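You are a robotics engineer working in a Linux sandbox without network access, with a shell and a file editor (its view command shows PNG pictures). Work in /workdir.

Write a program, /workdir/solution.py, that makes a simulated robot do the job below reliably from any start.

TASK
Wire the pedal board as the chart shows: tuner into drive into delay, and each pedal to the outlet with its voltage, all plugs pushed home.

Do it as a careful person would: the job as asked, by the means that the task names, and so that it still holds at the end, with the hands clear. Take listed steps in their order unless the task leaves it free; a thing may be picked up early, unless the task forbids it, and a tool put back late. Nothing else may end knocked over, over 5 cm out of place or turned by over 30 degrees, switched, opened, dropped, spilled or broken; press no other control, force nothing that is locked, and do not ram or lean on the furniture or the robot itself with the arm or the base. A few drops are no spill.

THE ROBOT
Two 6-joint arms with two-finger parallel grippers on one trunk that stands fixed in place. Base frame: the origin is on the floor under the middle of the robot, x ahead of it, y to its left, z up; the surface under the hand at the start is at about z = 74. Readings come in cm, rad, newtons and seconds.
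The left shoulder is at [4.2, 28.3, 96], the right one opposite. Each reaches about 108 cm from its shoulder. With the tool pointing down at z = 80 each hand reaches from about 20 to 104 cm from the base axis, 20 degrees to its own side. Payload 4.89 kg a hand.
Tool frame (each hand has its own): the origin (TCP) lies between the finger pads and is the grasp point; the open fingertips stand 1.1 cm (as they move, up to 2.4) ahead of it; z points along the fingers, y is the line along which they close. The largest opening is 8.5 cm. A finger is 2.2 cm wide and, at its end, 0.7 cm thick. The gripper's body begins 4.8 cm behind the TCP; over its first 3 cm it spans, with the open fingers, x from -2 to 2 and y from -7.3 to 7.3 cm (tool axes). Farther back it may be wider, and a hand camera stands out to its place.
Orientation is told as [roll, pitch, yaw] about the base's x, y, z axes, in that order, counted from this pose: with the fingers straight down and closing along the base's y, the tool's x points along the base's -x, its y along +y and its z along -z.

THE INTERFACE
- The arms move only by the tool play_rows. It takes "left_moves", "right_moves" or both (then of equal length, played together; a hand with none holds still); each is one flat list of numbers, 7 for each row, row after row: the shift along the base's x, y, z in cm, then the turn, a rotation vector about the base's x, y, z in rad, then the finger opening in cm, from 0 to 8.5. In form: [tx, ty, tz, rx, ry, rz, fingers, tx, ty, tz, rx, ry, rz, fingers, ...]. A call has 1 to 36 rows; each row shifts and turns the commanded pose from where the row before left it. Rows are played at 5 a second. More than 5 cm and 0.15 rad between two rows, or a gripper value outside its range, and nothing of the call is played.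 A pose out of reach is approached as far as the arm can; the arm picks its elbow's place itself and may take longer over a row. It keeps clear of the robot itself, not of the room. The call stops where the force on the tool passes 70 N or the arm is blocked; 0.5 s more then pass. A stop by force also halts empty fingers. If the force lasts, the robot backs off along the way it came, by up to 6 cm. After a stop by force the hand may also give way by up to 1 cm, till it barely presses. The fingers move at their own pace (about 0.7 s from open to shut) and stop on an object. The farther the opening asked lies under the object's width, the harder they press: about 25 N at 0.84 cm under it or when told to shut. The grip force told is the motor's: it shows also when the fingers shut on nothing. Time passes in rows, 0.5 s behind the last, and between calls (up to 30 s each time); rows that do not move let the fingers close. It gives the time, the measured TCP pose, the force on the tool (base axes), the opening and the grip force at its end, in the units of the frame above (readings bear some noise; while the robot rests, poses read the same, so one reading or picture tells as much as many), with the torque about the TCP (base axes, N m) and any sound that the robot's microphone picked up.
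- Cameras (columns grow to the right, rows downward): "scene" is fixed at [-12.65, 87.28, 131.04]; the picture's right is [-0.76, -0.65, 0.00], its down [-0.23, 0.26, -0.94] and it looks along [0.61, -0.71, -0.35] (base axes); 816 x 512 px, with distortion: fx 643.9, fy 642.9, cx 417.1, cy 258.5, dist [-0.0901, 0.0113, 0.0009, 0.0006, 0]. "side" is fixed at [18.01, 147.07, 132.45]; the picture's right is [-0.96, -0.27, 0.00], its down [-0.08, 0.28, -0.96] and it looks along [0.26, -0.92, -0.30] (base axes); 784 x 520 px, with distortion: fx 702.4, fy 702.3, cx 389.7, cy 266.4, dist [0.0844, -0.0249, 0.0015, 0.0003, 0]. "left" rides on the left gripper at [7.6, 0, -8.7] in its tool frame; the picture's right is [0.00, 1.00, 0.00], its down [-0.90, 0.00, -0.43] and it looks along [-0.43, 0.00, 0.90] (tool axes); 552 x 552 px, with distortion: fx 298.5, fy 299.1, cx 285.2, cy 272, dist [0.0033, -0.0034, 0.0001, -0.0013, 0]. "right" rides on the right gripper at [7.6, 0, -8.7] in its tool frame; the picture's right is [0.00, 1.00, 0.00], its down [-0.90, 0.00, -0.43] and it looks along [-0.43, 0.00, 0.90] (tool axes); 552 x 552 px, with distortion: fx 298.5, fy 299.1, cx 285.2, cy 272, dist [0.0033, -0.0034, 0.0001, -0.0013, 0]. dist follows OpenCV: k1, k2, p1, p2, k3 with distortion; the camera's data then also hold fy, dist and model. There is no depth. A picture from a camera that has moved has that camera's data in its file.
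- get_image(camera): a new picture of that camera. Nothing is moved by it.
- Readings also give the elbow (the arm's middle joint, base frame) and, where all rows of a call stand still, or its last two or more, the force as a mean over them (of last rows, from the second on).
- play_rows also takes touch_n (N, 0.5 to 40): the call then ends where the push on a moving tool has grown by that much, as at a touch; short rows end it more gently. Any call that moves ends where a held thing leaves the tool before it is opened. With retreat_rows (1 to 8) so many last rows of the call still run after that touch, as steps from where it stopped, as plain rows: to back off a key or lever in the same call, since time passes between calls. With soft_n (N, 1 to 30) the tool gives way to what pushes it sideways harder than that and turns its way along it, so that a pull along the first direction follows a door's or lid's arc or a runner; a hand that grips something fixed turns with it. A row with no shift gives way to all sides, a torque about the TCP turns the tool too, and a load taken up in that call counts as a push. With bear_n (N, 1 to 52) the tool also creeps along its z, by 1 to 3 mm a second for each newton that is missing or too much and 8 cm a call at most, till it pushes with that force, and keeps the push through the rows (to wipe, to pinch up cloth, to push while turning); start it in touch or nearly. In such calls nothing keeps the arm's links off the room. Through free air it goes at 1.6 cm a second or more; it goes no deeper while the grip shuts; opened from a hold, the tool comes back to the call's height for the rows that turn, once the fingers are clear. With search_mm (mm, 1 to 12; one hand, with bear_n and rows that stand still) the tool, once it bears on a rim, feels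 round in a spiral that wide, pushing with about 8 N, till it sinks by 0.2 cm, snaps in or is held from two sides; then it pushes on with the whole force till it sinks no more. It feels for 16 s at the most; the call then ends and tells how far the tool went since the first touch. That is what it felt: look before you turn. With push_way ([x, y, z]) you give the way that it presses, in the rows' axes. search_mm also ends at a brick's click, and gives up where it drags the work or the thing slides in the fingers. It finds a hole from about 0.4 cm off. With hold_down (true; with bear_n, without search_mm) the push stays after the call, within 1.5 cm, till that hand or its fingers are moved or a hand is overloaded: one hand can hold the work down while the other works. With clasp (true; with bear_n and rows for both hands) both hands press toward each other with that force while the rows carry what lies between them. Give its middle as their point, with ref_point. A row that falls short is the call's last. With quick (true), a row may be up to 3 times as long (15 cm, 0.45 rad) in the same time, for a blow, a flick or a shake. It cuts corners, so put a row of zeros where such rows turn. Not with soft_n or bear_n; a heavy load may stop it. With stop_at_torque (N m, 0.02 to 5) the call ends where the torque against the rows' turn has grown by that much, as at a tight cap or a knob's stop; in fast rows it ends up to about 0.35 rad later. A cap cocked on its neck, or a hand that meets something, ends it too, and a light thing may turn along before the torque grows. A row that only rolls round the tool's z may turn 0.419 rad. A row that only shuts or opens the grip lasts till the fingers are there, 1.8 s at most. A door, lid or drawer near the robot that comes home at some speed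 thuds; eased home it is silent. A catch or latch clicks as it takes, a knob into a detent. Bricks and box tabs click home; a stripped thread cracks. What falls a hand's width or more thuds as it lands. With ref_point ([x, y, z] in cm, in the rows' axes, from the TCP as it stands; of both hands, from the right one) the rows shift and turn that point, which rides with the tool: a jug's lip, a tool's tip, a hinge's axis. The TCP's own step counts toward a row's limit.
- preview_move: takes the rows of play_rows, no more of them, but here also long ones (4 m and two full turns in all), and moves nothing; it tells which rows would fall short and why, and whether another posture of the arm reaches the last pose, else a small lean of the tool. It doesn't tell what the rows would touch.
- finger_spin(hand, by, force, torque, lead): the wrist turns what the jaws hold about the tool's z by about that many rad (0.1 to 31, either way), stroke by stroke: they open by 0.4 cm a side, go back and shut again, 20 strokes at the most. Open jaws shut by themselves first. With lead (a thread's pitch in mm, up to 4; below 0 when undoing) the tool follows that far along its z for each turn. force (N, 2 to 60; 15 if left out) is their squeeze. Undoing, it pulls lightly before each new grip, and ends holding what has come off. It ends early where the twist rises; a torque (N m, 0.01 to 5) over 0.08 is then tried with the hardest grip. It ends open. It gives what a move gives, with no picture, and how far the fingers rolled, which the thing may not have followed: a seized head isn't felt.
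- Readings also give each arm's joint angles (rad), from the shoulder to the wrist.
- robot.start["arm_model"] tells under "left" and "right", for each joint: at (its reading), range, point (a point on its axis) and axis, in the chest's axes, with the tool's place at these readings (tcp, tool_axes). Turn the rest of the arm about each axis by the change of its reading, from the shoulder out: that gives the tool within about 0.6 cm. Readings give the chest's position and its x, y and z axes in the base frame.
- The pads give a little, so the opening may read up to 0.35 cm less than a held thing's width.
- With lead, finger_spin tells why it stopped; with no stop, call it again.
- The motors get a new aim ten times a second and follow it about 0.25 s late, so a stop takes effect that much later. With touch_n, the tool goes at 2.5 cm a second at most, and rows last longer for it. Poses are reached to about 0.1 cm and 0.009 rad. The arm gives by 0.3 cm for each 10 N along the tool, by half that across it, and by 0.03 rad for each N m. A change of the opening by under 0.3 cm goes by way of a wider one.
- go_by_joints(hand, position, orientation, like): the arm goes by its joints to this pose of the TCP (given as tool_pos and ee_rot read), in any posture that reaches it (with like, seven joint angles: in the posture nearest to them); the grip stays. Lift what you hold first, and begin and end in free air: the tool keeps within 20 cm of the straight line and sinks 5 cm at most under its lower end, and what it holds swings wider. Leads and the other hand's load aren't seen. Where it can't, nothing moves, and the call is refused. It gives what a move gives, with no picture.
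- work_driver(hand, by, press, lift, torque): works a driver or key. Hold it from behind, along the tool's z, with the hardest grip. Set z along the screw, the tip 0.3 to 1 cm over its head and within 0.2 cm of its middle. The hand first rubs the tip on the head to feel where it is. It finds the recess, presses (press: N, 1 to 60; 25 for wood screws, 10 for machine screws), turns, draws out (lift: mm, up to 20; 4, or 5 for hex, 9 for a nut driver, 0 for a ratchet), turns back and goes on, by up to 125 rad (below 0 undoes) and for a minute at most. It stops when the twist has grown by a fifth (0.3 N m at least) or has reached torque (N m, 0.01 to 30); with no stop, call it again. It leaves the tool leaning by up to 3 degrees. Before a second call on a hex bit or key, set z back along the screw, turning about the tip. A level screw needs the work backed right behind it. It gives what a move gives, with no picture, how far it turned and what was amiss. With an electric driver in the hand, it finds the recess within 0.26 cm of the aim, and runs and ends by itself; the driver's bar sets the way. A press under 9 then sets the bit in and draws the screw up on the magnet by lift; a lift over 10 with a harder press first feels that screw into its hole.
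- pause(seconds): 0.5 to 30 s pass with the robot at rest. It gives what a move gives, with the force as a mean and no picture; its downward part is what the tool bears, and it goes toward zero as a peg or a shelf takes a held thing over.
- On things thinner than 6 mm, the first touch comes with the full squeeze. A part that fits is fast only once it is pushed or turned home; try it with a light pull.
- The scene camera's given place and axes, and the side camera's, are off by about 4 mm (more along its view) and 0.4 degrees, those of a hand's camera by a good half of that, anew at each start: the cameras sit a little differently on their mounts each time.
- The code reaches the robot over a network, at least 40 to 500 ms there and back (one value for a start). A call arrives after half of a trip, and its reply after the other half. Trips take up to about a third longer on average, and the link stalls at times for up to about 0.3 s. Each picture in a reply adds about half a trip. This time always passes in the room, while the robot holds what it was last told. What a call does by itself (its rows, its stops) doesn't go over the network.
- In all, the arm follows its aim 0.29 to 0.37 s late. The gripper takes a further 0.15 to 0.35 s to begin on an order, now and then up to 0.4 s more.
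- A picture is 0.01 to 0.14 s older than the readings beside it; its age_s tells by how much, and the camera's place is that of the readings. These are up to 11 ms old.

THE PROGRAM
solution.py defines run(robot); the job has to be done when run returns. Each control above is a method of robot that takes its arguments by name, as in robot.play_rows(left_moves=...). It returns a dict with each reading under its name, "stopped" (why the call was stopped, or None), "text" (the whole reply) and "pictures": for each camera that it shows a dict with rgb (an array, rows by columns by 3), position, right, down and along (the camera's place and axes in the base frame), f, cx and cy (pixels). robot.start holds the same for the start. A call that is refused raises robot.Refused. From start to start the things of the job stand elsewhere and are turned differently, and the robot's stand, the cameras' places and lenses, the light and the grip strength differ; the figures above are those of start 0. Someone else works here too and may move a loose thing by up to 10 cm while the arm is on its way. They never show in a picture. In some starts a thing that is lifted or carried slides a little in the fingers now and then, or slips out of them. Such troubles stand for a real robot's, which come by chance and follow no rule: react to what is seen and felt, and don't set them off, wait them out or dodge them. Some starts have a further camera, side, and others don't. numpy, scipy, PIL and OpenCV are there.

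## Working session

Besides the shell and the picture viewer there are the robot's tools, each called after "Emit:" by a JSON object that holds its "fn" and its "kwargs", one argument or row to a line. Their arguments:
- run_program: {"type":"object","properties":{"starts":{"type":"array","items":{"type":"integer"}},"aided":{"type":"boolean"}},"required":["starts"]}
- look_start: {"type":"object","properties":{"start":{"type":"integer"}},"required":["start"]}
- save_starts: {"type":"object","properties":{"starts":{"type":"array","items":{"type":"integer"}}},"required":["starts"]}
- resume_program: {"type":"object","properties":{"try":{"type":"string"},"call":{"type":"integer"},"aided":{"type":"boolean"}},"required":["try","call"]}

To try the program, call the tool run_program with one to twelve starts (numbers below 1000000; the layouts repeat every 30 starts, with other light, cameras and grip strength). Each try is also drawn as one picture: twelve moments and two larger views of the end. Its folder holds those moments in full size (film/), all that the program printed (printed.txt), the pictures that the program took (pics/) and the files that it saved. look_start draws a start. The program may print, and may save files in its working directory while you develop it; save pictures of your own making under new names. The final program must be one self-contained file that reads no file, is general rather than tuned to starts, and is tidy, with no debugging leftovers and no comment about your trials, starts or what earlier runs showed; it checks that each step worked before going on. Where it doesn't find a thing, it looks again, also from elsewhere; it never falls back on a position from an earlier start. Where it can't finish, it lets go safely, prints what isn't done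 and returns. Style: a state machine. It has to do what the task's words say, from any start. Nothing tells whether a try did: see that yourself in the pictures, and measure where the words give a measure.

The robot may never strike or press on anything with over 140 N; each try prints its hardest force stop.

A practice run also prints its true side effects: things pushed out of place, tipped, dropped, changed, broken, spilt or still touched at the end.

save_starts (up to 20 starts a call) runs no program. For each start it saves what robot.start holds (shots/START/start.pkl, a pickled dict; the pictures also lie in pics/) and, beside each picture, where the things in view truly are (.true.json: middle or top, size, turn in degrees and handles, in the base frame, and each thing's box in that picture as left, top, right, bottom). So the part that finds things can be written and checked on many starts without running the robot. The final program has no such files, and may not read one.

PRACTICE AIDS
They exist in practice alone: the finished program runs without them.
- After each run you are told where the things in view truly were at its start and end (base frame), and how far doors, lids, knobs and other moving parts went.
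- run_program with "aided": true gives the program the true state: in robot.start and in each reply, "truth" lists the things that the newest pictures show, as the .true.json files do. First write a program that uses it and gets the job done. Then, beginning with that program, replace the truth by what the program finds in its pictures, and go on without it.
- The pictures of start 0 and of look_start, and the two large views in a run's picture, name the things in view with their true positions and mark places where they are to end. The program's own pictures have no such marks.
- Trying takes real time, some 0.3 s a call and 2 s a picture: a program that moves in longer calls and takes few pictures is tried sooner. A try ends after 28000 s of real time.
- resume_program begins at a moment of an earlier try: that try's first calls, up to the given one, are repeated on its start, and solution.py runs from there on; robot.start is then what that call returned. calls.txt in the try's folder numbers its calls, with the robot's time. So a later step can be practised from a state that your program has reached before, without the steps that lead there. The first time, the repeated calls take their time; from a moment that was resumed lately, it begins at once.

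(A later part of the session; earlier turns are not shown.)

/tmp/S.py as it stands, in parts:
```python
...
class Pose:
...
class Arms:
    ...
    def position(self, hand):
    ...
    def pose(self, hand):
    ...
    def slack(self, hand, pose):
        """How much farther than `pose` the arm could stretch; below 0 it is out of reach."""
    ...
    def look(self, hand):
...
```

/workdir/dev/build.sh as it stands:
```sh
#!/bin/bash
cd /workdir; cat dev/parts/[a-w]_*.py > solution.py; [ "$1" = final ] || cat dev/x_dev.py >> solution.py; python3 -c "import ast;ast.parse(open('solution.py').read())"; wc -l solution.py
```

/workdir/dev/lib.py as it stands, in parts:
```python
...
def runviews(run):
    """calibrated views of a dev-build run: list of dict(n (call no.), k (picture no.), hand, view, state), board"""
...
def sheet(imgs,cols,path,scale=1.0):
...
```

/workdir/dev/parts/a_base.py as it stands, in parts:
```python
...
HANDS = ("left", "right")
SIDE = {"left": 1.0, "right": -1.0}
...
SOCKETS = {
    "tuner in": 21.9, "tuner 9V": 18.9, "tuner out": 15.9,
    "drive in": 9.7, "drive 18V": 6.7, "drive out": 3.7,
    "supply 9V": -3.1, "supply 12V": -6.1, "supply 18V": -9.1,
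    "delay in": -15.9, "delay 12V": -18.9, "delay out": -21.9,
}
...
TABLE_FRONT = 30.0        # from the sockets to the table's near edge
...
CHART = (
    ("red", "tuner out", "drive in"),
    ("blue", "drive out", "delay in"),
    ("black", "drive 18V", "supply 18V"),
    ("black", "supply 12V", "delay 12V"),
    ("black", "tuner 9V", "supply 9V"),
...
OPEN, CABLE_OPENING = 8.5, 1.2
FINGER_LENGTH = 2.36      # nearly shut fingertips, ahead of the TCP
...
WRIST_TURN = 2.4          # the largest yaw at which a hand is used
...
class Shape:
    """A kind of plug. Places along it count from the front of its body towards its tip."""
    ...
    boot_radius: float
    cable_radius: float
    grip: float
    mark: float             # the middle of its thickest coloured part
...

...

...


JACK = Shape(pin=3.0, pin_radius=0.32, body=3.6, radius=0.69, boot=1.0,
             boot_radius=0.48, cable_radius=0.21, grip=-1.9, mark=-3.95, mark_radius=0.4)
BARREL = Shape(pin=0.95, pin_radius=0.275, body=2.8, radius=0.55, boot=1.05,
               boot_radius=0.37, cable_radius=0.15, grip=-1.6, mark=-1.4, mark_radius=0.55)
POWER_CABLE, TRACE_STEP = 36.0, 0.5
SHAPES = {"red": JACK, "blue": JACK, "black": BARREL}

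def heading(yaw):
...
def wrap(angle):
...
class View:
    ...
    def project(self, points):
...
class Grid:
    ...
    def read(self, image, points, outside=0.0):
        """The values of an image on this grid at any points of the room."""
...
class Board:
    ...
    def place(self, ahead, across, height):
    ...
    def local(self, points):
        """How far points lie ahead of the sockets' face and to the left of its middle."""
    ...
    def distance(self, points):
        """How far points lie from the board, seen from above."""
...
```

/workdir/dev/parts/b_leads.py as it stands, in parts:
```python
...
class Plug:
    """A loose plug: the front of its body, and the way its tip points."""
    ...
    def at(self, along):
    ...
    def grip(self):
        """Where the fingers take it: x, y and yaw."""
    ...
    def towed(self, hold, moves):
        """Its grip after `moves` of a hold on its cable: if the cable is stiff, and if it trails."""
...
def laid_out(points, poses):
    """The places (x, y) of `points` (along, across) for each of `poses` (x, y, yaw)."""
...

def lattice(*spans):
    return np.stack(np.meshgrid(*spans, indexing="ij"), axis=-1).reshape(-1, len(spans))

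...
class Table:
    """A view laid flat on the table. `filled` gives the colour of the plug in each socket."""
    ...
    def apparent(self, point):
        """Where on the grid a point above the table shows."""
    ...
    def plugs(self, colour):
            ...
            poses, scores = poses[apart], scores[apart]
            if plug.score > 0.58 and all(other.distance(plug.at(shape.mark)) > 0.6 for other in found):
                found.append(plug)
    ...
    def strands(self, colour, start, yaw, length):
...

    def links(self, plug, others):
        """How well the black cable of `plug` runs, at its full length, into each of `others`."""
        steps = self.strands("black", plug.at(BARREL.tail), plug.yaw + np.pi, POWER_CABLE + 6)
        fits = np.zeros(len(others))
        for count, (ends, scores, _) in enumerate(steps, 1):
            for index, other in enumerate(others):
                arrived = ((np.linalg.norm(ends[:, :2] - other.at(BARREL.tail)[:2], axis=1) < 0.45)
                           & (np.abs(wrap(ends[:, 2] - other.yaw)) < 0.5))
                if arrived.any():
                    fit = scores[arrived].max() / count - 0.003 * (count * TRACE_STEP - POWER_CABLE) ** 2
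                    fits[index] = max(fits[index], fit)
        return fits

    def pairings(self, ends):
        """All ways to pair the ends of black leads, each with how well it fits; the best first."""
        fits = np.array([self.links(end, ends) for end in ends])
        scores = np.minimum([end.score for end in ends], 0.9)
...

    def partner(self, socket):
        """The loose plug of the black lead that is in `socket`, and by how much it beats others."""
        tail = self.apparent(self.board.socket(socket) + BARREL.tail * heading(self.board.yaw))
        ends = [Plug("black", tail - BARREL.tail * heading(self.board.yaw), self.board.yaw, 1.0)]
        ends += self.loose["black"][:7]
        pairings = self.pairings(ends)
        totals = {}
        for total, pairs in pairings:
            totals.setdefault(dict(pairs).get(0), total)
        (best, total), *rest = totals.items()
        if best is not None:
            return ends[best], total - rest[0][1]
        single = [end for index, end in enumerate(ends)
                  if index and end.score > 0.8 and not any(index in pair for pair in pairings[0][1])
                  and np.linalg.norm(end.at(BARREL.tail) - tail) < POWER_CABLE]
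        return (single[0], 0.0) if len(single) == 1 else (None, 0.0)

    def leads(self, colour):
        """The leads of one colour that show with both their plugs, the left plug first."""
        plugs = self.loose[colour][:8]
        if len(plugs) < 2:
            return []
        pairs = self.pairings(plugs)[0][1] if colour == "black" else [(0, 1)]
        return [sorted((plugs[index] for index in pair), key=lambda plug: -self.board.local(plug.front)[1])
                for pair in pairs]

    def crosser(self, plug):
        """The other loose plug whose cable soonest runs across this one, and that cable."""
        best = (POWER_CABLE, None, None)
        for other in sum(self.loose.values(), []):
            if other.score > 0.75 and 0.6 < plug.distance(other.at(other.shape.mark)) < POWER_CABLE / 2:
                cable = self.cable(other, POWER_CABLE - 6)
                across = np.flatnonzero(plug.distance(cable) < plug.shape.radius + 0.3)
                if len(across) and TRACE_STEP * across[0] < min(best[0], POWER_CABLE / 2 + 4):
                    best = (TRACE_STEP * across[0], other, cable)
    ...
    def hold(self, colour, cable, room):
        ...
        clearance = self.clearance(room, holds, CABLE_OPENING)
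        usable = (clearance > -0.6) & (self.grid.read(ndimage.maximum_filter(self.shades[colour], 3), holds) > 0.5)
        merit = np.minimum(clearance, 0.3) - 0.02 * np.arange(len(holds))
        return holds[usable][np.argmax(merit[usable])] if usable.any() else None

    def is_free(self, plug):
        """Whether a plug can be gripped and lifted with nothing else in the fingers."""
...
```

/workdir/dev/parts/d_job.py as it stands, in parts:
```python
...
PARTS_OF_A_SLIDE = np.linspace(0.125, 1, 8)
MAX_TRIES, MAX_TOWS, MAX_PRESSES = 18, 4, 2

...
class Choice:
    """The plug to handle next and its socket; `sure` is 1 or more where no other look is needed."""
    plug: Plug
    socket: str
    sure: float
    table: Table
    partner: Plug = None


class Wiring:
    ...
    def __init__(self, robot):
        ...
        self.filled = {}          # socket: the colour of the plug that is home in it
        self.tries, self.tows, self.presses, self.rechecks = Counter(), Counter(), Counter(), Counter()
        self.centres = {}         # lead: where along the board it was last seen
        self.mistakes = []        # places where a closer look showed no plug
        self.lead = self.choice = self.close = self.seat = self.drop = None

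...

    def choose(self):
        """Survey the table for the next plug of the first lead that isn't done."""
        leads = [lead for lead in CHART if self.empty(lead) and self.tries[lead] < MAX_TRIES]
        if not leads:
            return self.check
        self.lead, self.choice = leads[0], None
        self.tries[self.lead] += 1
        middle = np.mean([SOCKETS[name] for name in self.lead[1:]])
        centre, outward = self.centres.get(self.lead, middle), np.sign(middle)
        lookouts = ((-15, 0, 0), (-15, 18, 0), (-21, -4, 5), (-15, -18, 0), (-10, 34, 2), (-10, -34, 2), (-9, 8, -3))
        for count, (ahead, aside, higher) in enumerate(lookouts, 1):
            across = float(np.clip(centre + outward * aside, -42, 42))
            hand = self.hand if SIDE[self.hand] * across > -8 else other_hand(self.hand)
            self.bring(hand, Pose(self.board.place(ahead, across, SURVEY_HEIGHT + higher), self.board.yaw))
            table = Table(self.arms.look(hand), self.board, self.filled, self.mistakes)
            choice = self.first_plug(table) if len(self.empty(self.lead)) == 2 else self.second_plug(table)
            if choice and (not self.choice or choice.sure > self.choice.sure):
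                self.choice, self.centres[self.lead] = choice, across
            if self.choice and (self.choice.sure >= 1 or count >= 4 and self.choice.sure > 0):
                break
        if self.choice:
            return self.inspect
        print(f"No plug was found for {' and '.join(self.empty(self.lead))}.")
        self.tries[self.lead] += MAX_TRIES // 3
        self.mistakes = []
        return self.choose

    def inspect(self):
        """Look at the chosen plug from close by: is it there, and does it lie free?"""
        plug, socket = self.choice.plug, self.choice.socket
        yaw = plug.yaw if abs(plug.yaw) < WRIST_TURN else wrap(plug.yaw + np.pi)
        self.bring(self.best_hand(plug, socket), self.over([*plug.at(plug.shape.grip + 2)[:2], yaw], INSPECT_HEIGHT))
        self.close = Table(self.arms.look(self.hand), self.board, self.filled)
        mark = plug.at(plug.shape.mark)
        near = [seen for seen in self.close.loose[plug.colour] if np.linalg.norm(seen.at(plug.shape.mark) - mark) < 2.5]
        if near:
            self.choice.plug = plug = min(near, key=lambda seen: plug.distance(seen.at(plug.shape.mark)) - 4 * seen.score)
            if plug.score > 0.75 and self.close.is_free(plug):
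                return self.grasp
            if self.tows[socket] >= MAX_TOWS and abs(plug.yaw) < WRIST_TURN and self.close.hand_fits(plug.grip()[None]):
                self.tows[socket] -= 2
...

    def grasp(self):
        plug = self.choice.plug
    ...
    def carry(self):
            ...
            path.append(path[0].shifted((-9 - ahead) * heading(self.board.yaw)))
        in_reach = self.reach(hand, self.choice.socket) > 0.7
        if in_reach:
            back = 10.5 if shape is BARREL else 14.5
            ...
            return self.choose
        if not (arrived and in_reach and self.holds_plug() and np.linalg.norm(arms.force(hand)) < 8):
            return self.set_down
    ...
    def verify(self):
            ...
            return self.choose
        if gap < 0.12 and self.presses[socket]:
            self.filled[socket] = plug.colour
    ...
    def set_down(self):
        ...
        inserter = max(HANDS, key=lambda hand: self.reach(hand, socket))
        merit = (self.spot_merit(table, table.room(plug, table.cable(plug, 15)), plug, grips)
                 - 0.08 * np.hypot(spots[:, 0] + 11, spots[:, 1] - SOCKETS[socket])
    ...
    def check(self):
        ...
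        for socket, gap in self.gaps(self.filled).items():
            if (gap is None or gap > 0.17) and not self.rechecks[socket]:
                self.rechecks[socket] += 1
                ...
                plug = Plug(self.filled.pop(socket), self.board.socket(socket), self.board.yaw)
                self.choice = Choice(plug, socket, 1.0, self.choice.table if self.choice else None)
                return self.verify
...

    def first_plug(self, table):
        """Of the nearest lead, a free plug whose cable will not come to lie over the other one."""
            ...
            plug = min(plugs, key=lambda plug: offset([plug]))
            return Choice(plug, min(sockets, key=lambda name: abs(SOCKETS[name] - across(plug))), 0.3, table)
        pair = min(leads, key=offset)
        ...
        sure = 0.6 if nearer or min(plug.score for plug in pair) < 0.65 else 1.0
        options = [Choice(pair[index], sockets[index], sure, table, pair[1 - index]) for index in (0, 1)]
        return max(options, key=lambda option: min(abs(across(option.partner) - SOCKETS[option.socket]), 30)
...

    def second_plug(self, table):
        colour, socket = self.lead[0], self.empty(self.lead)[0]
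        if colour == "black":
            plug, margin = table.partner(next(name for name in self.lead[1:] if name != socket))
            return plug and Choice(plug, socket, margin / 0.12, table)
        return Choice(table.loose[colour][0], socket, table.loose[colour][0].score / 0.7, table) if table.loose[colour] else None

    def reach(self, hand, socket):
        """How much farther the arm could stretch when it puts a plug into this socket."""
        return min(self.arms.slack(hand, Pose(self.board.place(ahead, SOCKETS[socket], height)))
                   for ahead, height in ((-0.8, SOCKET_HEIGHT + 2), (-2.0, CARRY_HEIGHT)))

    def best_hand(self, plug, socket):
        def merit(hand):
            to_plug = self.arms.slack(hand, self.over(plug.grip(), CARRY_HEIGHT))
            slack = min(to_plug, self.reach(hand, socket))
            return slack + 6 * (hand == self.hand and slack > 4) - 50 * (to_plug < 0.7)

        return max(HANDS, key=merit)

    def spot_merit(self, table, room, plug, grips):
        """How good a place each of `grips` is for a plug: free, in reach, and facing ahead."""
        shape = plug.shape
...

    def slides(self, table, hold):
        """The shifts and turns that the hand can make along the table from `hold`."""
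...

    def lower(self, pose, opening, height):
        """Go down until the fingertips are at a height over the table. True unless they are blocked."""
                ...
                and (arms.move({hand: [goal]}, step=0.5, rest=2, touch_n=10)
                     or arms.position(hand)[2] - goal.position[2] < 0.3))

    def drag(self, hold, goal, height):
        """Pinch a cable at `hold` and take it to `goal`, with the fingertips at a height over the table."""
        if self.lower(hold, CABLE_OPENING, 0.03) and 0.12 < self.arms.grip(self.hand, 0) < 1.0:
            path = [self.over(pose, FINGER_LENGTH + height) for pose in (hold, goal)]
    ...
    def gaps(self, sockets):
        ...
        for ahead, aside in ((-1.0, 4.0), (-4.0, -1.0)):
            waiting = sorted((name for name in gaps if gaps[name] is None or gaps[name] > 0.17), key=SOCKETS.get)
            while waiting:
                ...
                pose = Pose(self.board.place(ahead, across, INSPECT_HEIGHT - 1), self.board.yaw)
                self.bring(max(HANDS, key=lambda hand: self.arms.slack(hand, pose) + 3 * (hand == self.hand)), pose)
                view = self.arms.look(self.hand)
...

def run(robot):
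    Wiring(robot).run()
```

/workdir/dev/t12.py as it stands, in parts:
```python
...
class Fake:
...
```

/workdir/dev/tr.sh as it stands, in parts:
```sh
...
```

View /workdir/dev/m1.png

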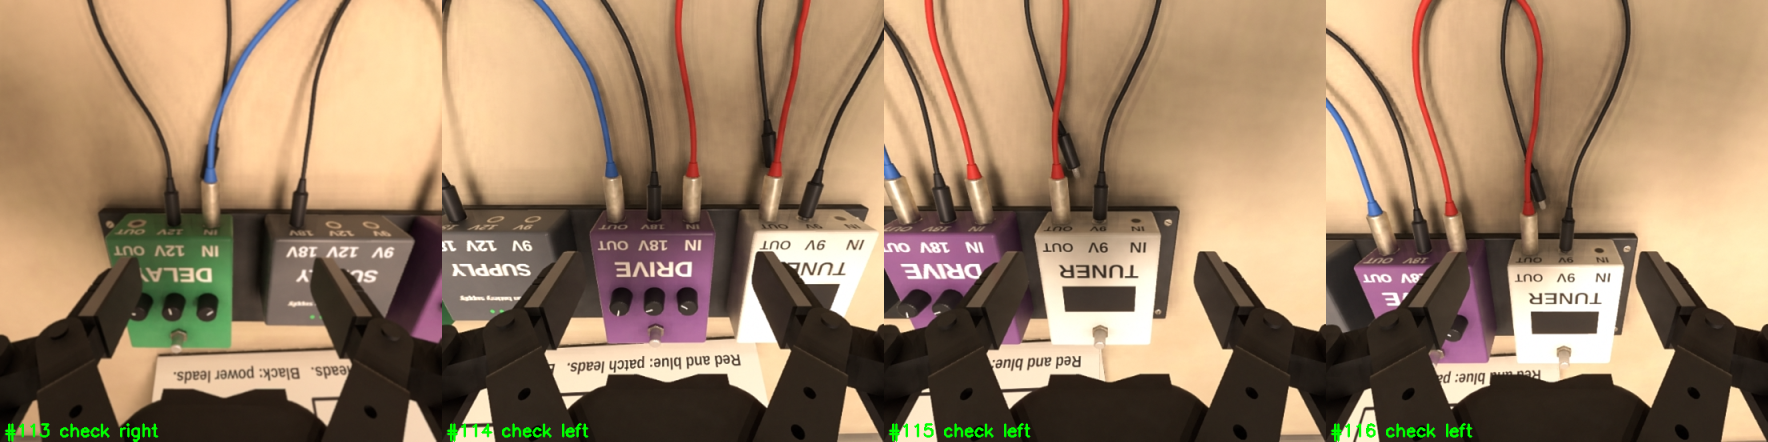

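```bash
cd /workdir && python3 - <<'E'
p='dev/parts/a_base.py'; s=open(p).read()
s=s.replace("    cable_radius: float\n","    cable: float            # the length of its lead's cable\n    cable_radius: float\n")
s=s.replace('''JACK = Shape(pin=3.0, pin_radius=0.32, body=3.6, radius=0.69, boot=1.0,
             boot_radius=0.48, cable_radius=0.21,''','''JACK = Shape(pin=3.0, pin_radius=0.32, body=3.6, radius=0.69, boot=1.0, boot_radius=0.48,
             cable=34.5, cable_radius=0.21,''')
s=s.replace('''BARREL = Shape(pin=0.95, pin_radius=0.275, body=2.8, radius=0.55, boot=1.05,
               boot_radius=0.37, cable_radius=0.15,''','''BARREL = Shape(pin=0.95, pin_radius=0.275, body=2.8, radius=0.55, boot=1.05, boot_radius=0.37,
               cable=36.0, cable_radius=0.15,''')
s=s.replace("POWER_CABLE, TRACE_STEP = 36.0, 0.5\n","TRACE_STEP = 0.5\n")
open(p,'w').write(s)

p='dev/parts/b_leads.py'; s=open(p).read()
a=s.index('    def links(self'); b=s.index('    def pairings(self')
s=s[:a]+'''    def links(self, plug, others):
        """For each of `others`, how well the cable of `plug` runs into it at full length, and that path."""
        shape = plug.shape
        steps = self.strands(plug.colour, plug.at(shape.tail), plug.yaw + np.pi, shape.cable + 6)
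        links = [(0.0, None)] * len(others)
        for count, (ends, scores, _) in enumerate(steps, 1):
            for index, other in enumerate(others):
                arrived = ((np.linalg.norm(ends[:, :2] - other.at(shape.tail)[:2], axis=1) < 0.45)
                           & (np.abs(wrap(ends[:, 2] - other.yaw)) < 0.5))
                fits = arrived * (scores / count - 0.003 * (count * TRACE_STEP - shape.cable) ** 2)
                if fits.max() > links[index][0]:
                    links[index] = (fits.max(), self.strand(steps[:count], np.argmax(fits)))
        return links

'''+s[b:]
s=s.replace("fits = np.array([self.links(end, ends) for end in ends])","fits = np.array([[fit for fit, _ in self.links(end, ends)] for end in ends])")
a=s.index('    def partner(self'); b=s.index('    def leads(self')
s=s[:a]+'''    def partner(self, socket):
        """The loose plug of the lead that is in `socket`, its cable, and how sure that is.

        Where no such plug shows, it is taken to lie hidden at the end of the cable; that is 0 sure.
        """
        colour = self.filled[socket]
        shape, yaw = SHAPES[colour], self.board.yaw
        tail = self.apparent(self.board.socket(socket) + shape.tail * heading(yaw))
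        seated = Plug(colour, tail - shape.tail * heading(yaw), yaw, 1.0)
        ends = [seated, *self.loose[colour][:7]]
        if colour == "black":
            totals = {}
            for total, pairs in self.pairings(ends):
                totals.setdefault(dict(pairs).get(0), total)
            (best, total), *rest = totals.items()
            if best is not None:
                (fit, path), (fit_back, path_back) = self.links(ends[best], [seated]) + self.links(seated, [ends[best]])
                return ends[best], path if fit > fit_back else backwards(path_back), (total - rest[0][1]) / 0.12
        elif len(ends) > 1:
            return ends[1], self.cable(ends[1], shape.cable), ends[1].score / 0.7
        cable = backwards(self.cable(seated, shape.cable))
        yaw = wrap(cable[0, 2] + np.pi)
        front = np.array([*cable[0, :2], self.board.table + shape.radius]) - shape.tail * heading(yaw)
        return Plug(colour, front, yaw), cable, 0.0

'''+s[b:]
s=s.replace('''def lattice(*spans):''','''def backwards(cable):
    return cable[::-1] + [0.0, 0.0, np.pi]


def lattice(*spans):''')
s=s.replace("best = (POWER_CABLE, None, None)","best = (22.0, None, None)").replace("other.at(other.shape.mark)) < POWER_CABLE / 2:","other.at(other.shape.mark)) < best[0]:")
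s=s.replace("self.cable(other, POWER_CABLE - 6)","self.cable(other, other.shape.cable - 6)").replace("< min(best[0], POWER_CABLE / 2 + 4):","< best[0]:")
s=s.replace('''        usable = (clearance > -0.6) &''','''        usable = (clearance > -0.2) &''').replace("merit = np.minimum(clearance, 0.3) - 0.02 *","merit = np.minimum(clearance, 0.4) + 3 * np.minimum(clearance, 0) - 0.02 *")
open(p,'w').write(s)

p='dev/parts/d_job.py'; s=open(p).read()
s=s.replace('''    plug: Plug
    socket: str
    sure: float
    table: Table
    partner: Plug = None
''','''    plug: Plug
    socket: str
    sure: float = 1.0
    table: Table = None
    cable: np.ndarray = None
    partner: Plug = None
''')
s=s.replace("self.lead = self.choice = self.close = self.seat","self.lead = self.choice = self.seat")
a=s.index('    def choose(self'); b=s.index('    def grasp(self')
s=s[:a]+'''    def choose(self):
        """Survey the table for the next plug of the first lead that isn't done."""
        self.lead = next((lead for lead in CHART if self.empty(lead)), None)
        if self.lead is None or self.tries[self.lead] >= MAX_TRIES:
            return self.check
        self.tries[self.lead] += 1
        self.choice = None
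        middle = np.mean([SOCKETS[name] for name in self.lead[1:]])
        centre, outward = self.centres.get(self.lead, middle), np.sign(middle)
        for count, (ahead, aside, higher) in enumerate(LOOKOUTS, 1):
            across = float(np.clip(centre + outward * aside, -42, 42))
            hand = self.hand if SIDE[self.hand] * across > -8 else other_hand(self.hand)
            self.bring(hand, Pose(self.board.place(ahead, across, SURVEY_HEIGHT + higher), self.board.yaw))
            table = Table(self.arms.look(hand), self.board, self.filled, self.mistakes)
            choice = self.second_plug(table) if self.seated() else self.first_plug(table)
            if choice and (not self.choice or choice.sure > self.choice.sure):
                self.choice, self.centres[self.lead] = choice, across
            if self.choice and (self.choice.sure >= 1 or count >= 4 and (self.choice.sure > 0 or self.tries[self.lead] % 3)):
                break
        if self.choice:
            return self.inspect if self.choice.sure > 0 else self.tow
        print(f"No plug was found for {' and '.join(self.empty(self.lead))}.")
        self.tries[self.lead] += MAX_TRIES // 3
        self.mistakes = []
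        return self.choose

    def inspect(self):
        """Look at the chosen plug from close by: is it there, and does it lie free?"""
        plug, socket = self.choice.plug, self.choice.socket
        yaw = plug.yaw if abs(plug.yaw) < WRIST_TURN else wrap(plug.yaw + np.pi)
        close = self.look_closely(self.best_hand(plug, socket), [*plug.at(plug.shape.grip + 2)[:2], yaw])
        mark = plug.at(plug.shape.mark)
        near = [seen for seen in close.loose[plug.colour] if np.linalg.norm(seen.at(plug.shape.mark) - mark) < 2.5]
        seen = min(near, key=lambda seen: plug.distance(seen.at(plug.shape.mark)) - 4 * seen.score, default=None)
        if seen is None:
            self.mistakes.append(mark)
            if not self.seated():
                return self.choose
        elif seen.score > 0.75 and close.is_free(seen):
            self.choice.plug = seen
            return self.grasp
        elif seen.score > 0.68 and self.tows[socket] >= MAX_TOWS and close.can_grip(seen):
            self.tows[socket] -= 2
            self.choice.plug = seen
            return self.grasp
        return self.tow if self.tows[socket] % 3 == 2 else self.uncover

    def uncover(self):
        """If another loose lead lies across the plug, take it by its cable and move it off."""
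        survey, plug = self.choice.table, self.choice.plug
        other, cable = survey.crosser(plug)
        hold = other and self.find_hold(other, cable, np.argmin(plug.distance(cable)))
        if hold is None:
            return self.tow
        self.tows[self.choice.socket] += 1
        room, moves = survey.room(other, cable, plug), self.slides(survey, hold)
        moves = moves[moves[:, 2] == 0]
        line = np.vstack([[other.at(along)[:2] for along in np.arange(other.shape.pin, other.shape.tail, -TRACE_STEP)],
                          cable[:, :2]])
        arc = TRACE_STEP * np.abs(np.arange(len(line)) - nearest(line, hold))
        lines = np.concatenate([line + share[:, None] * moves[:, None, :2]
                                for share in (np.maximum(1 - arc / 25, 0.3), np.ones(len(line)))], axis=1)
        off_cable = spatial.KDTree(self.choice.cable[:18, :2]).query(lines)[0].min(axis=1)
        merit = (3 * np.minimum(plug.distance(lines).min(axis=1), 3.0) + np.minimum(off_cable, 2.0)
                 + 2 * np.minimum(survey.clearance(room, hold + moves, CABLE_OPENING), 0)
                 + 0.5 * self.spot_merit(survey, room, other.shape, other.towed(hold, moves)[0])
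                 - 0.1 * np.linalg.norm(moves, axis=1))
        self.drag(hold, hold + moves[np.argmax(merit)], 1.8)
        return self.choose

    def tow(self):
        """Take a hemmed-in plug by its cable and slide it to a free place; the farther, the more often this failed."""
        survey, plug, cable = self.choice.table, self.choice.plug, self.choice.cable[:int(22 / TRACE_STEP)]
        self.tows[self.choice.socket] += 1
        hold = self.find_hold(plug, cable, 0)
        if hold is None:
            return self.choose
        room, moves = survey.room(plug, cable), self.slides(survey, hold)
        spots = [self.spot_merit(survey, room, plug.shape, grips) - self.strain(grips, LEASH)
                 for grips in plug.towed(hold, moves)]
        ploughed = sum(np.minimum(survey.clearance(room, hold + part * moves, 0.4), 0) for part in PARTS_OF_A_SLIDE)
        strain = self.strain(hold + moves, plug.shape.cable - 4 - TRACE_STEP * nearest(cable, hold))
        cost = max(0.16 - 0.06 * self.tows[self.choice.socket], -0.1)
        merit = (np.min(spots, axis=0) + 1.5 * ploughed - 4 * strain
                 - cost * np.linalg.norm(moves[:, :2], axis=1) - 1.5 * np.abs(moves[:, 2]))
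        self.drag(hold, hold + moves[np.argmax(merit)], 0.25)
        return self.choose

'''+s[b:]
s=s.replace('''        in_reach = self.reach(hand, self.choice.socket) > 0.7
        if in_reach:''','''        doubtful = self.seated() and self.choice.sure < 1 and self.choice.plug.colour == "black"
        self.doubts[self.lead] += bool(doubtful)
        ready = self.reach(hand, self.choice.socket) > 0.7 and not (doubtful and self.doubts[self.lead] <= MAX_DOUBTS)
        if ready:''').replace("if not (arrived and in_reach and","if not (arrived and ready and")
s=s.replace("self.tries, self.tows, self.presses, self.rechecks = Counter(), Counter(), Counter(), Counter()","self.tries, self.doubts = Counter(), Counter()                                # for each lead\n        self.tows, self.presses, self.rechecks = Counter(), Counter(), Counter()      # for each socket")
s=s.replace("MAX_TRIES, MAX_TOWS, MAX_PRESSES = 18, 4, 2","""MAX_TRIES, MAX_TOWS, MAX_PRESSES, MAX_DOUBTS = 24, 4, 2, 2
HOME_GAP = 0.09           # a plug that stands out by less is home
# Where the table is surveyed from: ahead of the sockets, outward of the lead, and higher than usual.
LOOKOUTS = ((-15, 0, 0), (-15, 18, 0), (-21, -4, 5), (-15, -18, 0), (-10, 34, 2), (-10, -34, 2), (-9, 8, -3))""")
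s=s.replace("if gap < 0.12 and self.presses","if gap < HOME_GAP and self.presses").replace("gap > 0.17","gap > HOME_GAP").replace("gaps[name] > 0.17","gaps[name] > HOME_GAP")
s=s.replace("table.room(plug, table.cable(plug, 15)), plug, grips)","table.room(plug, table.cable(plug, 15)), plug.shape, grips) - self.strain(grips, LEASH)")
s=s.replace("self.choice = Choice(plug, socket, 1.0, self.choice.table if self.choice else None)","self.choice = Choice(plug, socket, table=self.choice.table if self.choice else None)")
s=s.replace('''    def first_plug(self''','''    def seated(self):
        """The socket of the present lead that holds its plug, if any."""
        return next((name for name in self.lead[1:] if name in self.filled), None)

    def first_plug(self''')
s=s.replace("return Choice(plug, min(sockets, key=lambda name: abs(SOCKETS[name] - across(plug))), 0.3, table)","socket = min(sockets, key=lambda name: abs(SOCKETS[name] - across(plug)))\n            return Choice(plug, socket, 0.3, table, table.cable(plug, 22))")
s=s.replace("options = [Choice(pair[index], sockets[index], sure, table, pair[1 - index]) for index in (0, 1)]","options = [Choice(pair[index], sockets[index], sure, table, table.cable(pair[index], 22), pair[1 - index])\n                   for index in (0, 1)]")
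a=s.index('    def second_plug(self'); b=s.index('    def reach(self')
s=s[:a]+'''    def second_plug(self, table):
        plug, cable, sure = table.partner(self.seated())
        return Choice(plug, self.empty(self.lead)[0], sure, table, cable)

    def find_hold(self, plug, cable, wanted):
        """A free place on a cable near its point `wanted`, checked from close by; or None."""
        survey, known = self.choice.table, self.choice.plug
        order = np.argsort(np.abs(np.arange(2, len(cable)) - wanted), kind="stable") + 2
        hold = survey.hold(plug.colour, cable[order], survey.room(plug, cable, known))
        if hold is None:
            return None
        lookout = [*(hold[:2] + 4 * heading(hold[2])[:2]), hold[2]]
        close = self.look_closely(self.handier(self.over(lookout, INSPECT_HEIGHT)), lookout)
        cable = close.centred(plug.colour, cable)
        return close.hold(plug.colour, cable[order], close.room(plug, cable, known))

    def handier(self, pose):
        """The hand for a pose: the one in use, unless the other reaches it much better."""
        slacks = {hand: self.arms.slack(hand, pose) for hand in HANDS}
        return max(HANDS, key=lambda hand: slacks[hand] + 8 * (hand == self.hand and slacks[hand] > 4))

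'''+s[b:]
a=s.index('    def spot_merit(self'); b=s.index('    def slides(self')
s=s[:a]+'''    def spot_merit(self, table, room, shape, grips):
        """How good a place each of `grips` is for a plug: free, in reach, and facing ahead."""
        behind = np.column_stack([laid_out(np.array([[shape.tail - shape.grip - 2, 0]]), grips)[:, 0], grips[:, 2]])
        merit = 3 * np.minimum(table.clearance(room, grips, shape.opening, shape), 1.2)
        merit += np.clip(table.clearance(room, behind, 0.0), -1, 0.5)
        merit -= 2 * np.maximum(np.abs(grips[:, 2]) - 1.6, 0)
        merit -= np.maximum(5 - TABLE_FRONT - self.board.local(grips)[0], 0)
        merit -= [9 * (self.arms.slack(self.hand, self.over(grip, CARRY_HEIGHT)) < 1.5) for grip in grips]
        return merit

    def strain(self, places, length):
        """By how much places lie farther than `length` from the present lead's seated plug."""
        if not self.seated():
            return np.zeros(len(places))
        tail = self.board.socket(self.seated()) + SHAPES[self.lead[0]].tail * heading(self.board.yaw)
        return np.maximum(np.linalg.norm(places[:, :2] - tail[:2], axis=1) - length, 0)

'''+s[b:]
s=s.replace('''    def lower(self, pose''','''    def look_closely(self, hand, pose):
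        self.bring(hand, self.over(pose, INSPECT_HEIGHT))
        return Table(self.arms.look(hand), self.board, self.filled)

    def lower(self, pose''')
s=s.replace("self.lower(hold, CABLE_OPENING, 0.03)","self.lower(hold, CABLE_OPENING, -0.15)").replace("or arms.position(hand)[2] - goal.position[2] < 0.3))","or arms.position(hand)[2] - self.board.table - FINGER_LENGTH < max(height, 0) + 0.25))")
s=s.replace("self.bring(max(HANDS, key=lambda hand: self.arms.slack(hand, pose) + 3 * (hand == self.hand)), pose)","self.bring(self.handier(pose), pose)")
s=s.replace('''def run(robot):''','''def nearest(line, pose):
    return np.argmin(np.linalg.norm(line[:, :2] - pose[:2], axis=1))


def run(robot):''')
open(p,'w').write(s)
p='dev/parts/b_leads.py'; s=open(p).read()
a=s.index('    def is_free(self')
s=s[:a]+'''    def can_grip(self, plug):
        return abs(plug.yaw) < WRIST_TURN and self.hand_fits(plug.grip()[None])[0]

    def is_free(self, plug):
        """Whether a plug can be gripped and lifted with nothing else in the fingers."""
        room = self.room(plug, self.cable(plug, 5))
        return self.can_grip(plug) and self.clearance(room, plug.grip()[None], plug.shape.opening, plug.shape)[0] > 0.05
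'''
open(p,'w').write(s)
E
grep -n POWER_CABLE dev/parts/*; cat > dev/t14.py <<'E'
# dry run of second_plug + tow on logged survey views (close look replaced by the survey itself)
import sys,re,time; sys.path.insert(0,'/workdir/dev')
from lib import *
from t12 import Fake
col={n:l[0] for l in CHART for n in l[1:]}
def ctx(run,k,lead=None):
    V,b=runviews(run); filled={}
    for l in open(f'/workdir/runs/{run}/trace.txt'):
        m=re.match(r'## (.*): home',l)
        if m: filled[m.group(1)]=col[m.group(1)]
        if re.search(rf'#{k} ',l): break
    W=Wiring(Fake(run)); W.board=b; W.filled=filled; W.hand=V[k-1]['hand']
    W.lead=CHART[lead] if lead is not None else next(l for l in CHART if W.empty(l))
    return W,Table(V[k-1]['view'],b,filled)
def draw(T,lines,hold,goal):
    v=T.view; im=cv2.resize(v.rgb,None,fx=2,fy=2); z=T.board.table+0.5
    P=lambda p: tuple(int(2*x) for x in v.project([p[0],p[1],z]))
    if hold is not None:
        for p,c in((hold,(0,200,0)),(goal,(0,200,255))):
            q=laid_out(np.array([[-1.1,-1.3],[1.1,-1.3],[1.1,1.3],[-1.1,1.3]]),p[None])[0]; cv2.polylines(im,[np.int32([P(x) for x in q])],True,c,2)
        cv2.arrowedLine(im,P(hold),P(goal),(0,200,0),1)
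    for line,c in lines: cv2.polylines(im,[np.int32([P(x) for x in line])],False,c,1)
    c=int(np.clip(np.mean([P(x)[0] for x in lines[0][0]]),300,804))
    return im[100:720,c-300:c+300]
if __name__=='__main__':
    ims=[]
    for a in sys.argv[1:]:
        run,ks,*ld=a.split(':')
        for k in map(int,ks.split(',')):
            W,T=ctx(run,k,int(ld[0]) if ld else None); t=time.time()
            W.choice=c=W.second_plug(T) if W.seated() else W.first_plug(T)
            got=[None,None]
            def drag(h,g,z): got[:]=h,g
            W.drag=drag; W.look_closely=lambda h,p:T; r=W.uncover(); tow=r==W.tow; tow and W.tow(); h,g=got
            ex=[(c.cable,(255,255,0)),([c.plug.at(c.plug.shape.tail),c.plug.at(c.plug.shape.pin)],(0,255,0))]
            if h is not None and tow:
                for gr in c.plug.towed(h,(g-h)[None]): ex.append((laid_out(np.array([[-2.2,0],[2.5,0]]),gr)[0],(255,0,255)))
            print(run,k,c.socket,np.round(c.plug.front[:2],1),round(c.sure,1),'tow' if tow else 'uncover',None if h is None else np.round(g-h,2),round(time.time()-t,1)); ims.append(draw(T,ex,h,g))
    sheet(ims,4,'/workdir/dev/m1.png',0.75)
E
OMP_NUM_THREADS=1 python3 dev/t14.py 006_start10:41,43,44,46,47 006_start10:66,68,70,71,73,77,78:4
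```

```text
006_start10 41 supply 12V [ 70.8 -15.3] 1.4 tow [-10.  -2.   0.] 2.6
006_start10 43 supply 12V [ 67.5 -14.9] 0.0 tow [-6. -2.  0.] 2.0
006_start10 44 supply 12V [ 68.7 -14.4] 2.9 tow [-7. -1.  0.] 2.1
006_start10 46 supply 12V [ 68.5 -14.8] 2.7 tow [-7.  0.  0.] 2.1
006_start10 47 supply 12V [ 68.4 -14.6] 3.2 tow [-6.  0.  0.] 2.0
006_start10 66 supply 9V [67.6 18.5] 2.9 tow [-3.    8.    0.35] 3.0
006_start10 68 supply 9V [67.4 18.7] 3.0 tow [-5.   -2.   -0.35] 2.6
006_start10 70 supply 9V [67.5 18.7] 3.0 tow [-5. -4.  0.] 2.9
006_start10 71 supply 9V [70.9 17.9] 2.7 tow [-10.  -5.   0.] 2.5
006_start10 73 supply 9V [67.9 18.8] 0.7 uncover [-6. -6.  0.] 2.2
006_start10 77 supply 9V [67.9 18.8] 3.4 tow [-7. -5.  0.] 2.2
006_start10 78 supply 9V [67.8 18.7] 3.1 tow [-12.     8.    -0.35] 2.7
```

View /workdir/dev/m1.png

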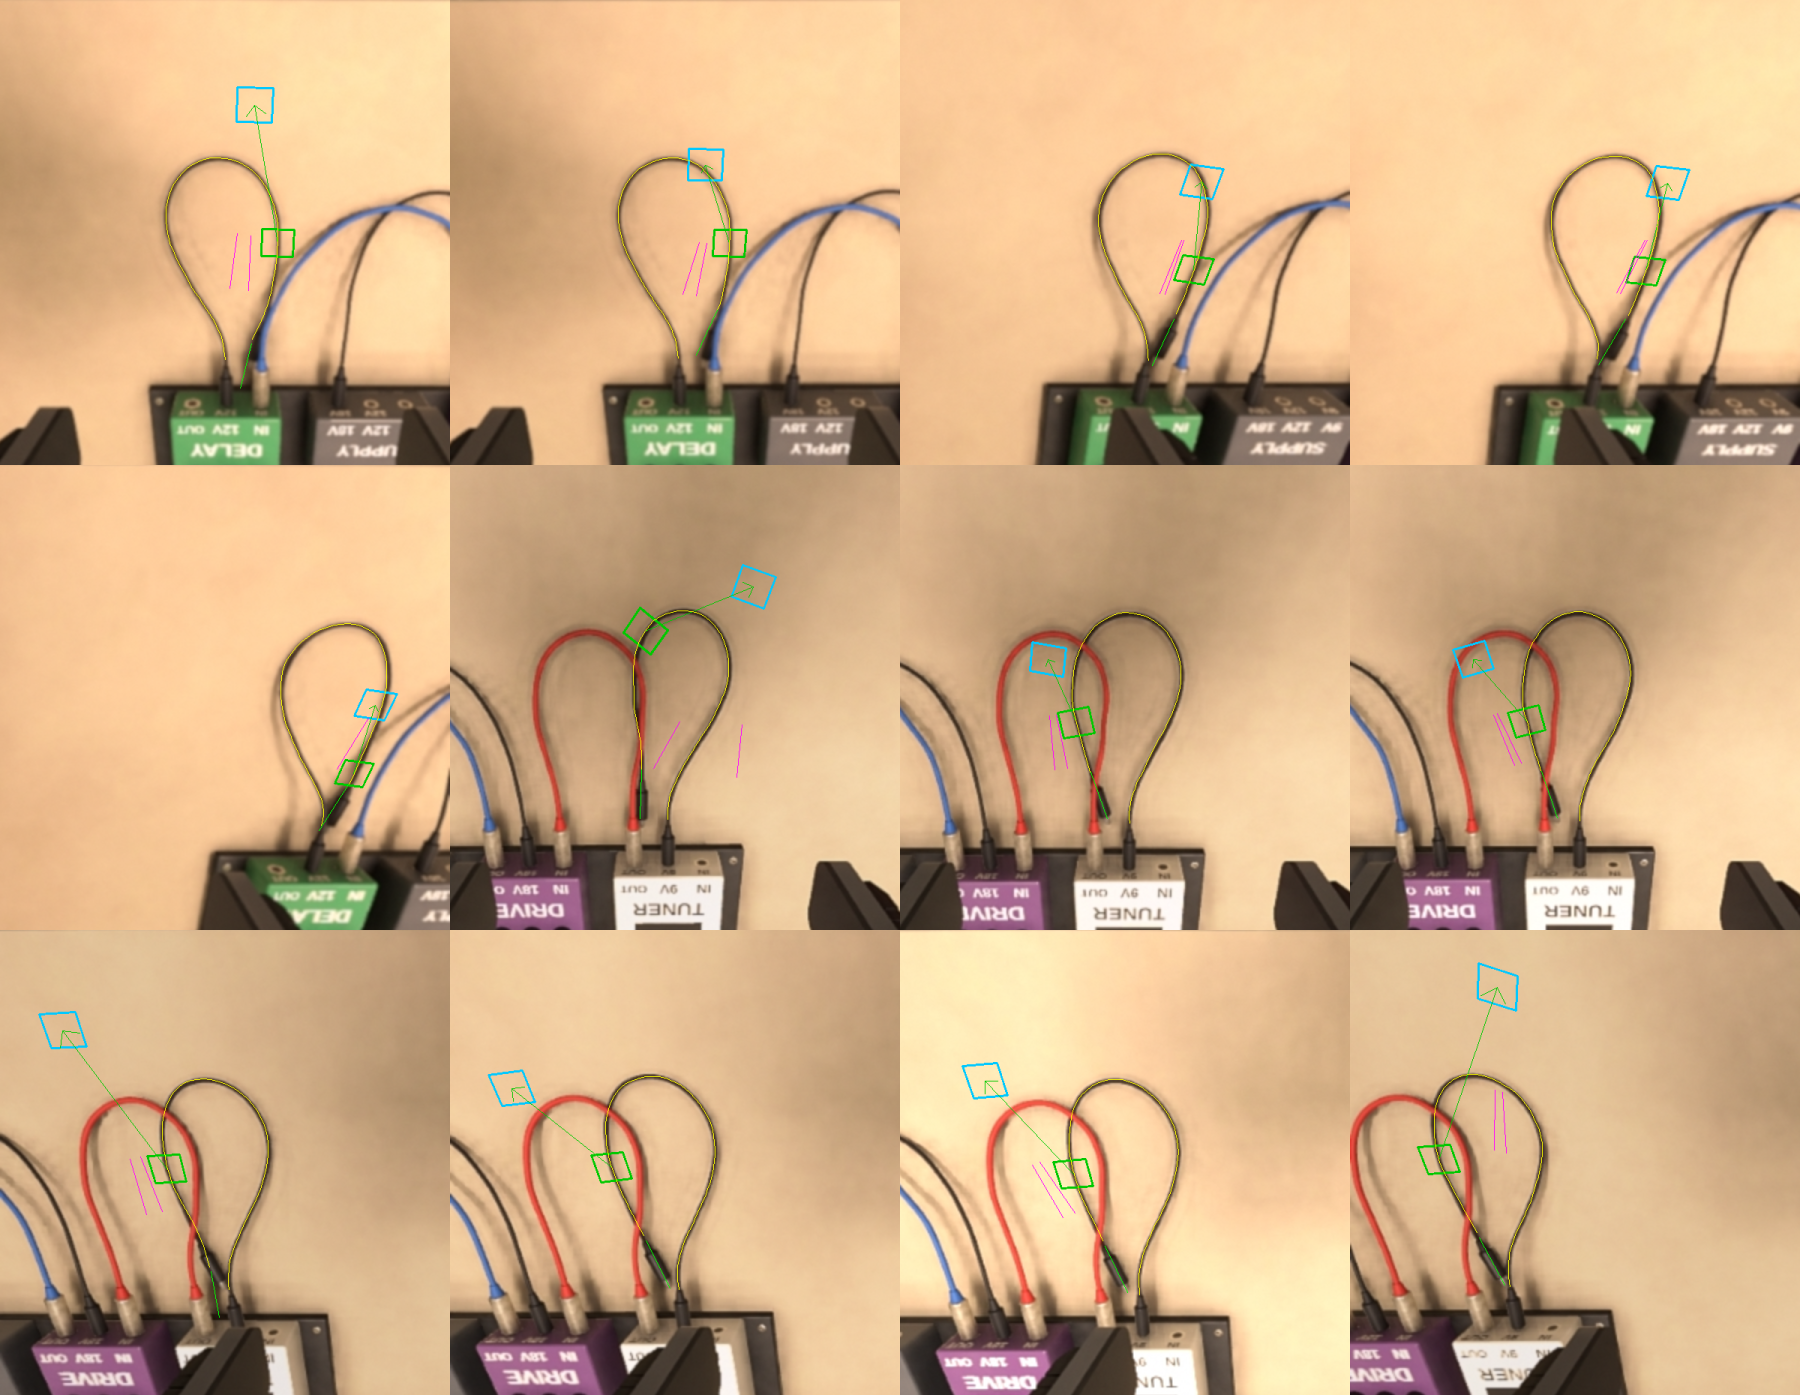

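```bash
cd /workdir && python3 - <<'E'
p='dev/parts/d_job.py'; s=open(p).read()
s=s.replace("+ 1.5 * ploughed","+ 6 * ploughed")
open(p,'w').write(s)
p='dev/parts/b_leads.py'; s=open(p).read()
s=s.replace("if plug.score > 0.58 and all(other.distance(plug.at(shape.mark)) > 0.6 for other in found):","if (plug.score > 0.58 and self.board.distance(plug.at(shape.pin - 0.4)) > 0\n                    and all(other.distance(plug.at(shape.mark)) > 0.6 for other in found)):")
open(p,'w').write(s)
E
OMP_NUM_THREADS=1 python3 dev/t14.py 006_start10:41 006_start10:66,68,70,71,73,77,78:4; dev/build.sh; for r in 006_start3 006_start19; do dev/tr.sh $r | tail -3; done; OMP_NUM_THREADS=1 python3 - <<'E'
import sys; sys.path.insert(0,'/workdir/dev')
from lib import *
ims=[]
for run in ('006_start3','006_start19'):
    V,b=runviews(run); c=[v for v in V if v['state']=='choose'][-1]; k=[v for v in V if v['state']=='carry'][-1]; e=[v for v in V if v['state']=='check']
    ims+=[c['view'].rgb,k['view'].rgb,e[1]['view'].rgb,e[-1]['view'].rgb]
sheet(ims,4,'/workdir/dev/m2.png',0.75)
E
```

```text
006_start10 41 supply 12V [ 67.5 -14.5] 0.0 tow [-7. -2.  0.] 2.2
006_start10 66 supply 9V [67.6 18.5] 2.9 tow [-3.    8.    0.35] 3.0
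006_start10 68 supply 9V [67.4 18.7] 3.0 tow [-5.   -2.   -0.35] 2.7
006_start10 70 supply 9V [67.5 18.7] 3.0 tow [-5.   -2.   -0.35] 3.1
006_start10 71 supply 9V [66.1 19.5] 0.0 tow [0. 2. 0.] 1.9
006_start10 73 supply 9V [67.9 18.8] 3.3 tow [-2. -1.  0.] 2.6
006_start10 77 supply 9V [67.9 18.8] 3.4 tow [-2. -1.  0.] 2.3
006_start10 78 supply 9V [67.8 18.7] 3.1 tow [-1. -2.  0.] 2.8
1400 solution.py
choose t=301.8  #42 | inspect  supply 9V black [72.2 32.3] yaw 0.24 sc 0.98 sure 2.2 #43 | uncover | tow
choose t=321.4  #44 | inspect  supply 9V black [72.2 32.8] yaw 0.18 sc 0.97 sure 2.4 #45 | grasp | carry #46 | insert drop 1.91 snap | release | ## supply 9V: home
choose t=350.8  | check t=350.8  #47 #48 #49 #50 | finish t=362.8  | ## All ten plugs are home.
choose t=246.1  #36 | inspect  tuner 9V black [86.3 39.4] yaw -0.09 sc 0.80 sure 1.0 #37 | grasp | carry #38 | insert drop 1.94 snap | release | ## tuner 9V: home
choose t=276.8  #39 | inspect  supply 9V black [83.9 29. ] yaw 0.38 sc 1.01 sure 3.6 #40 | grasp | carry #41 | insert drop 1.90 snap | release | ## supply 9V: home
choose t=306.5  | check t=306.5  #42 #43 #44 #45 | finish t=315.9  | ## All ten plugs are home.
```

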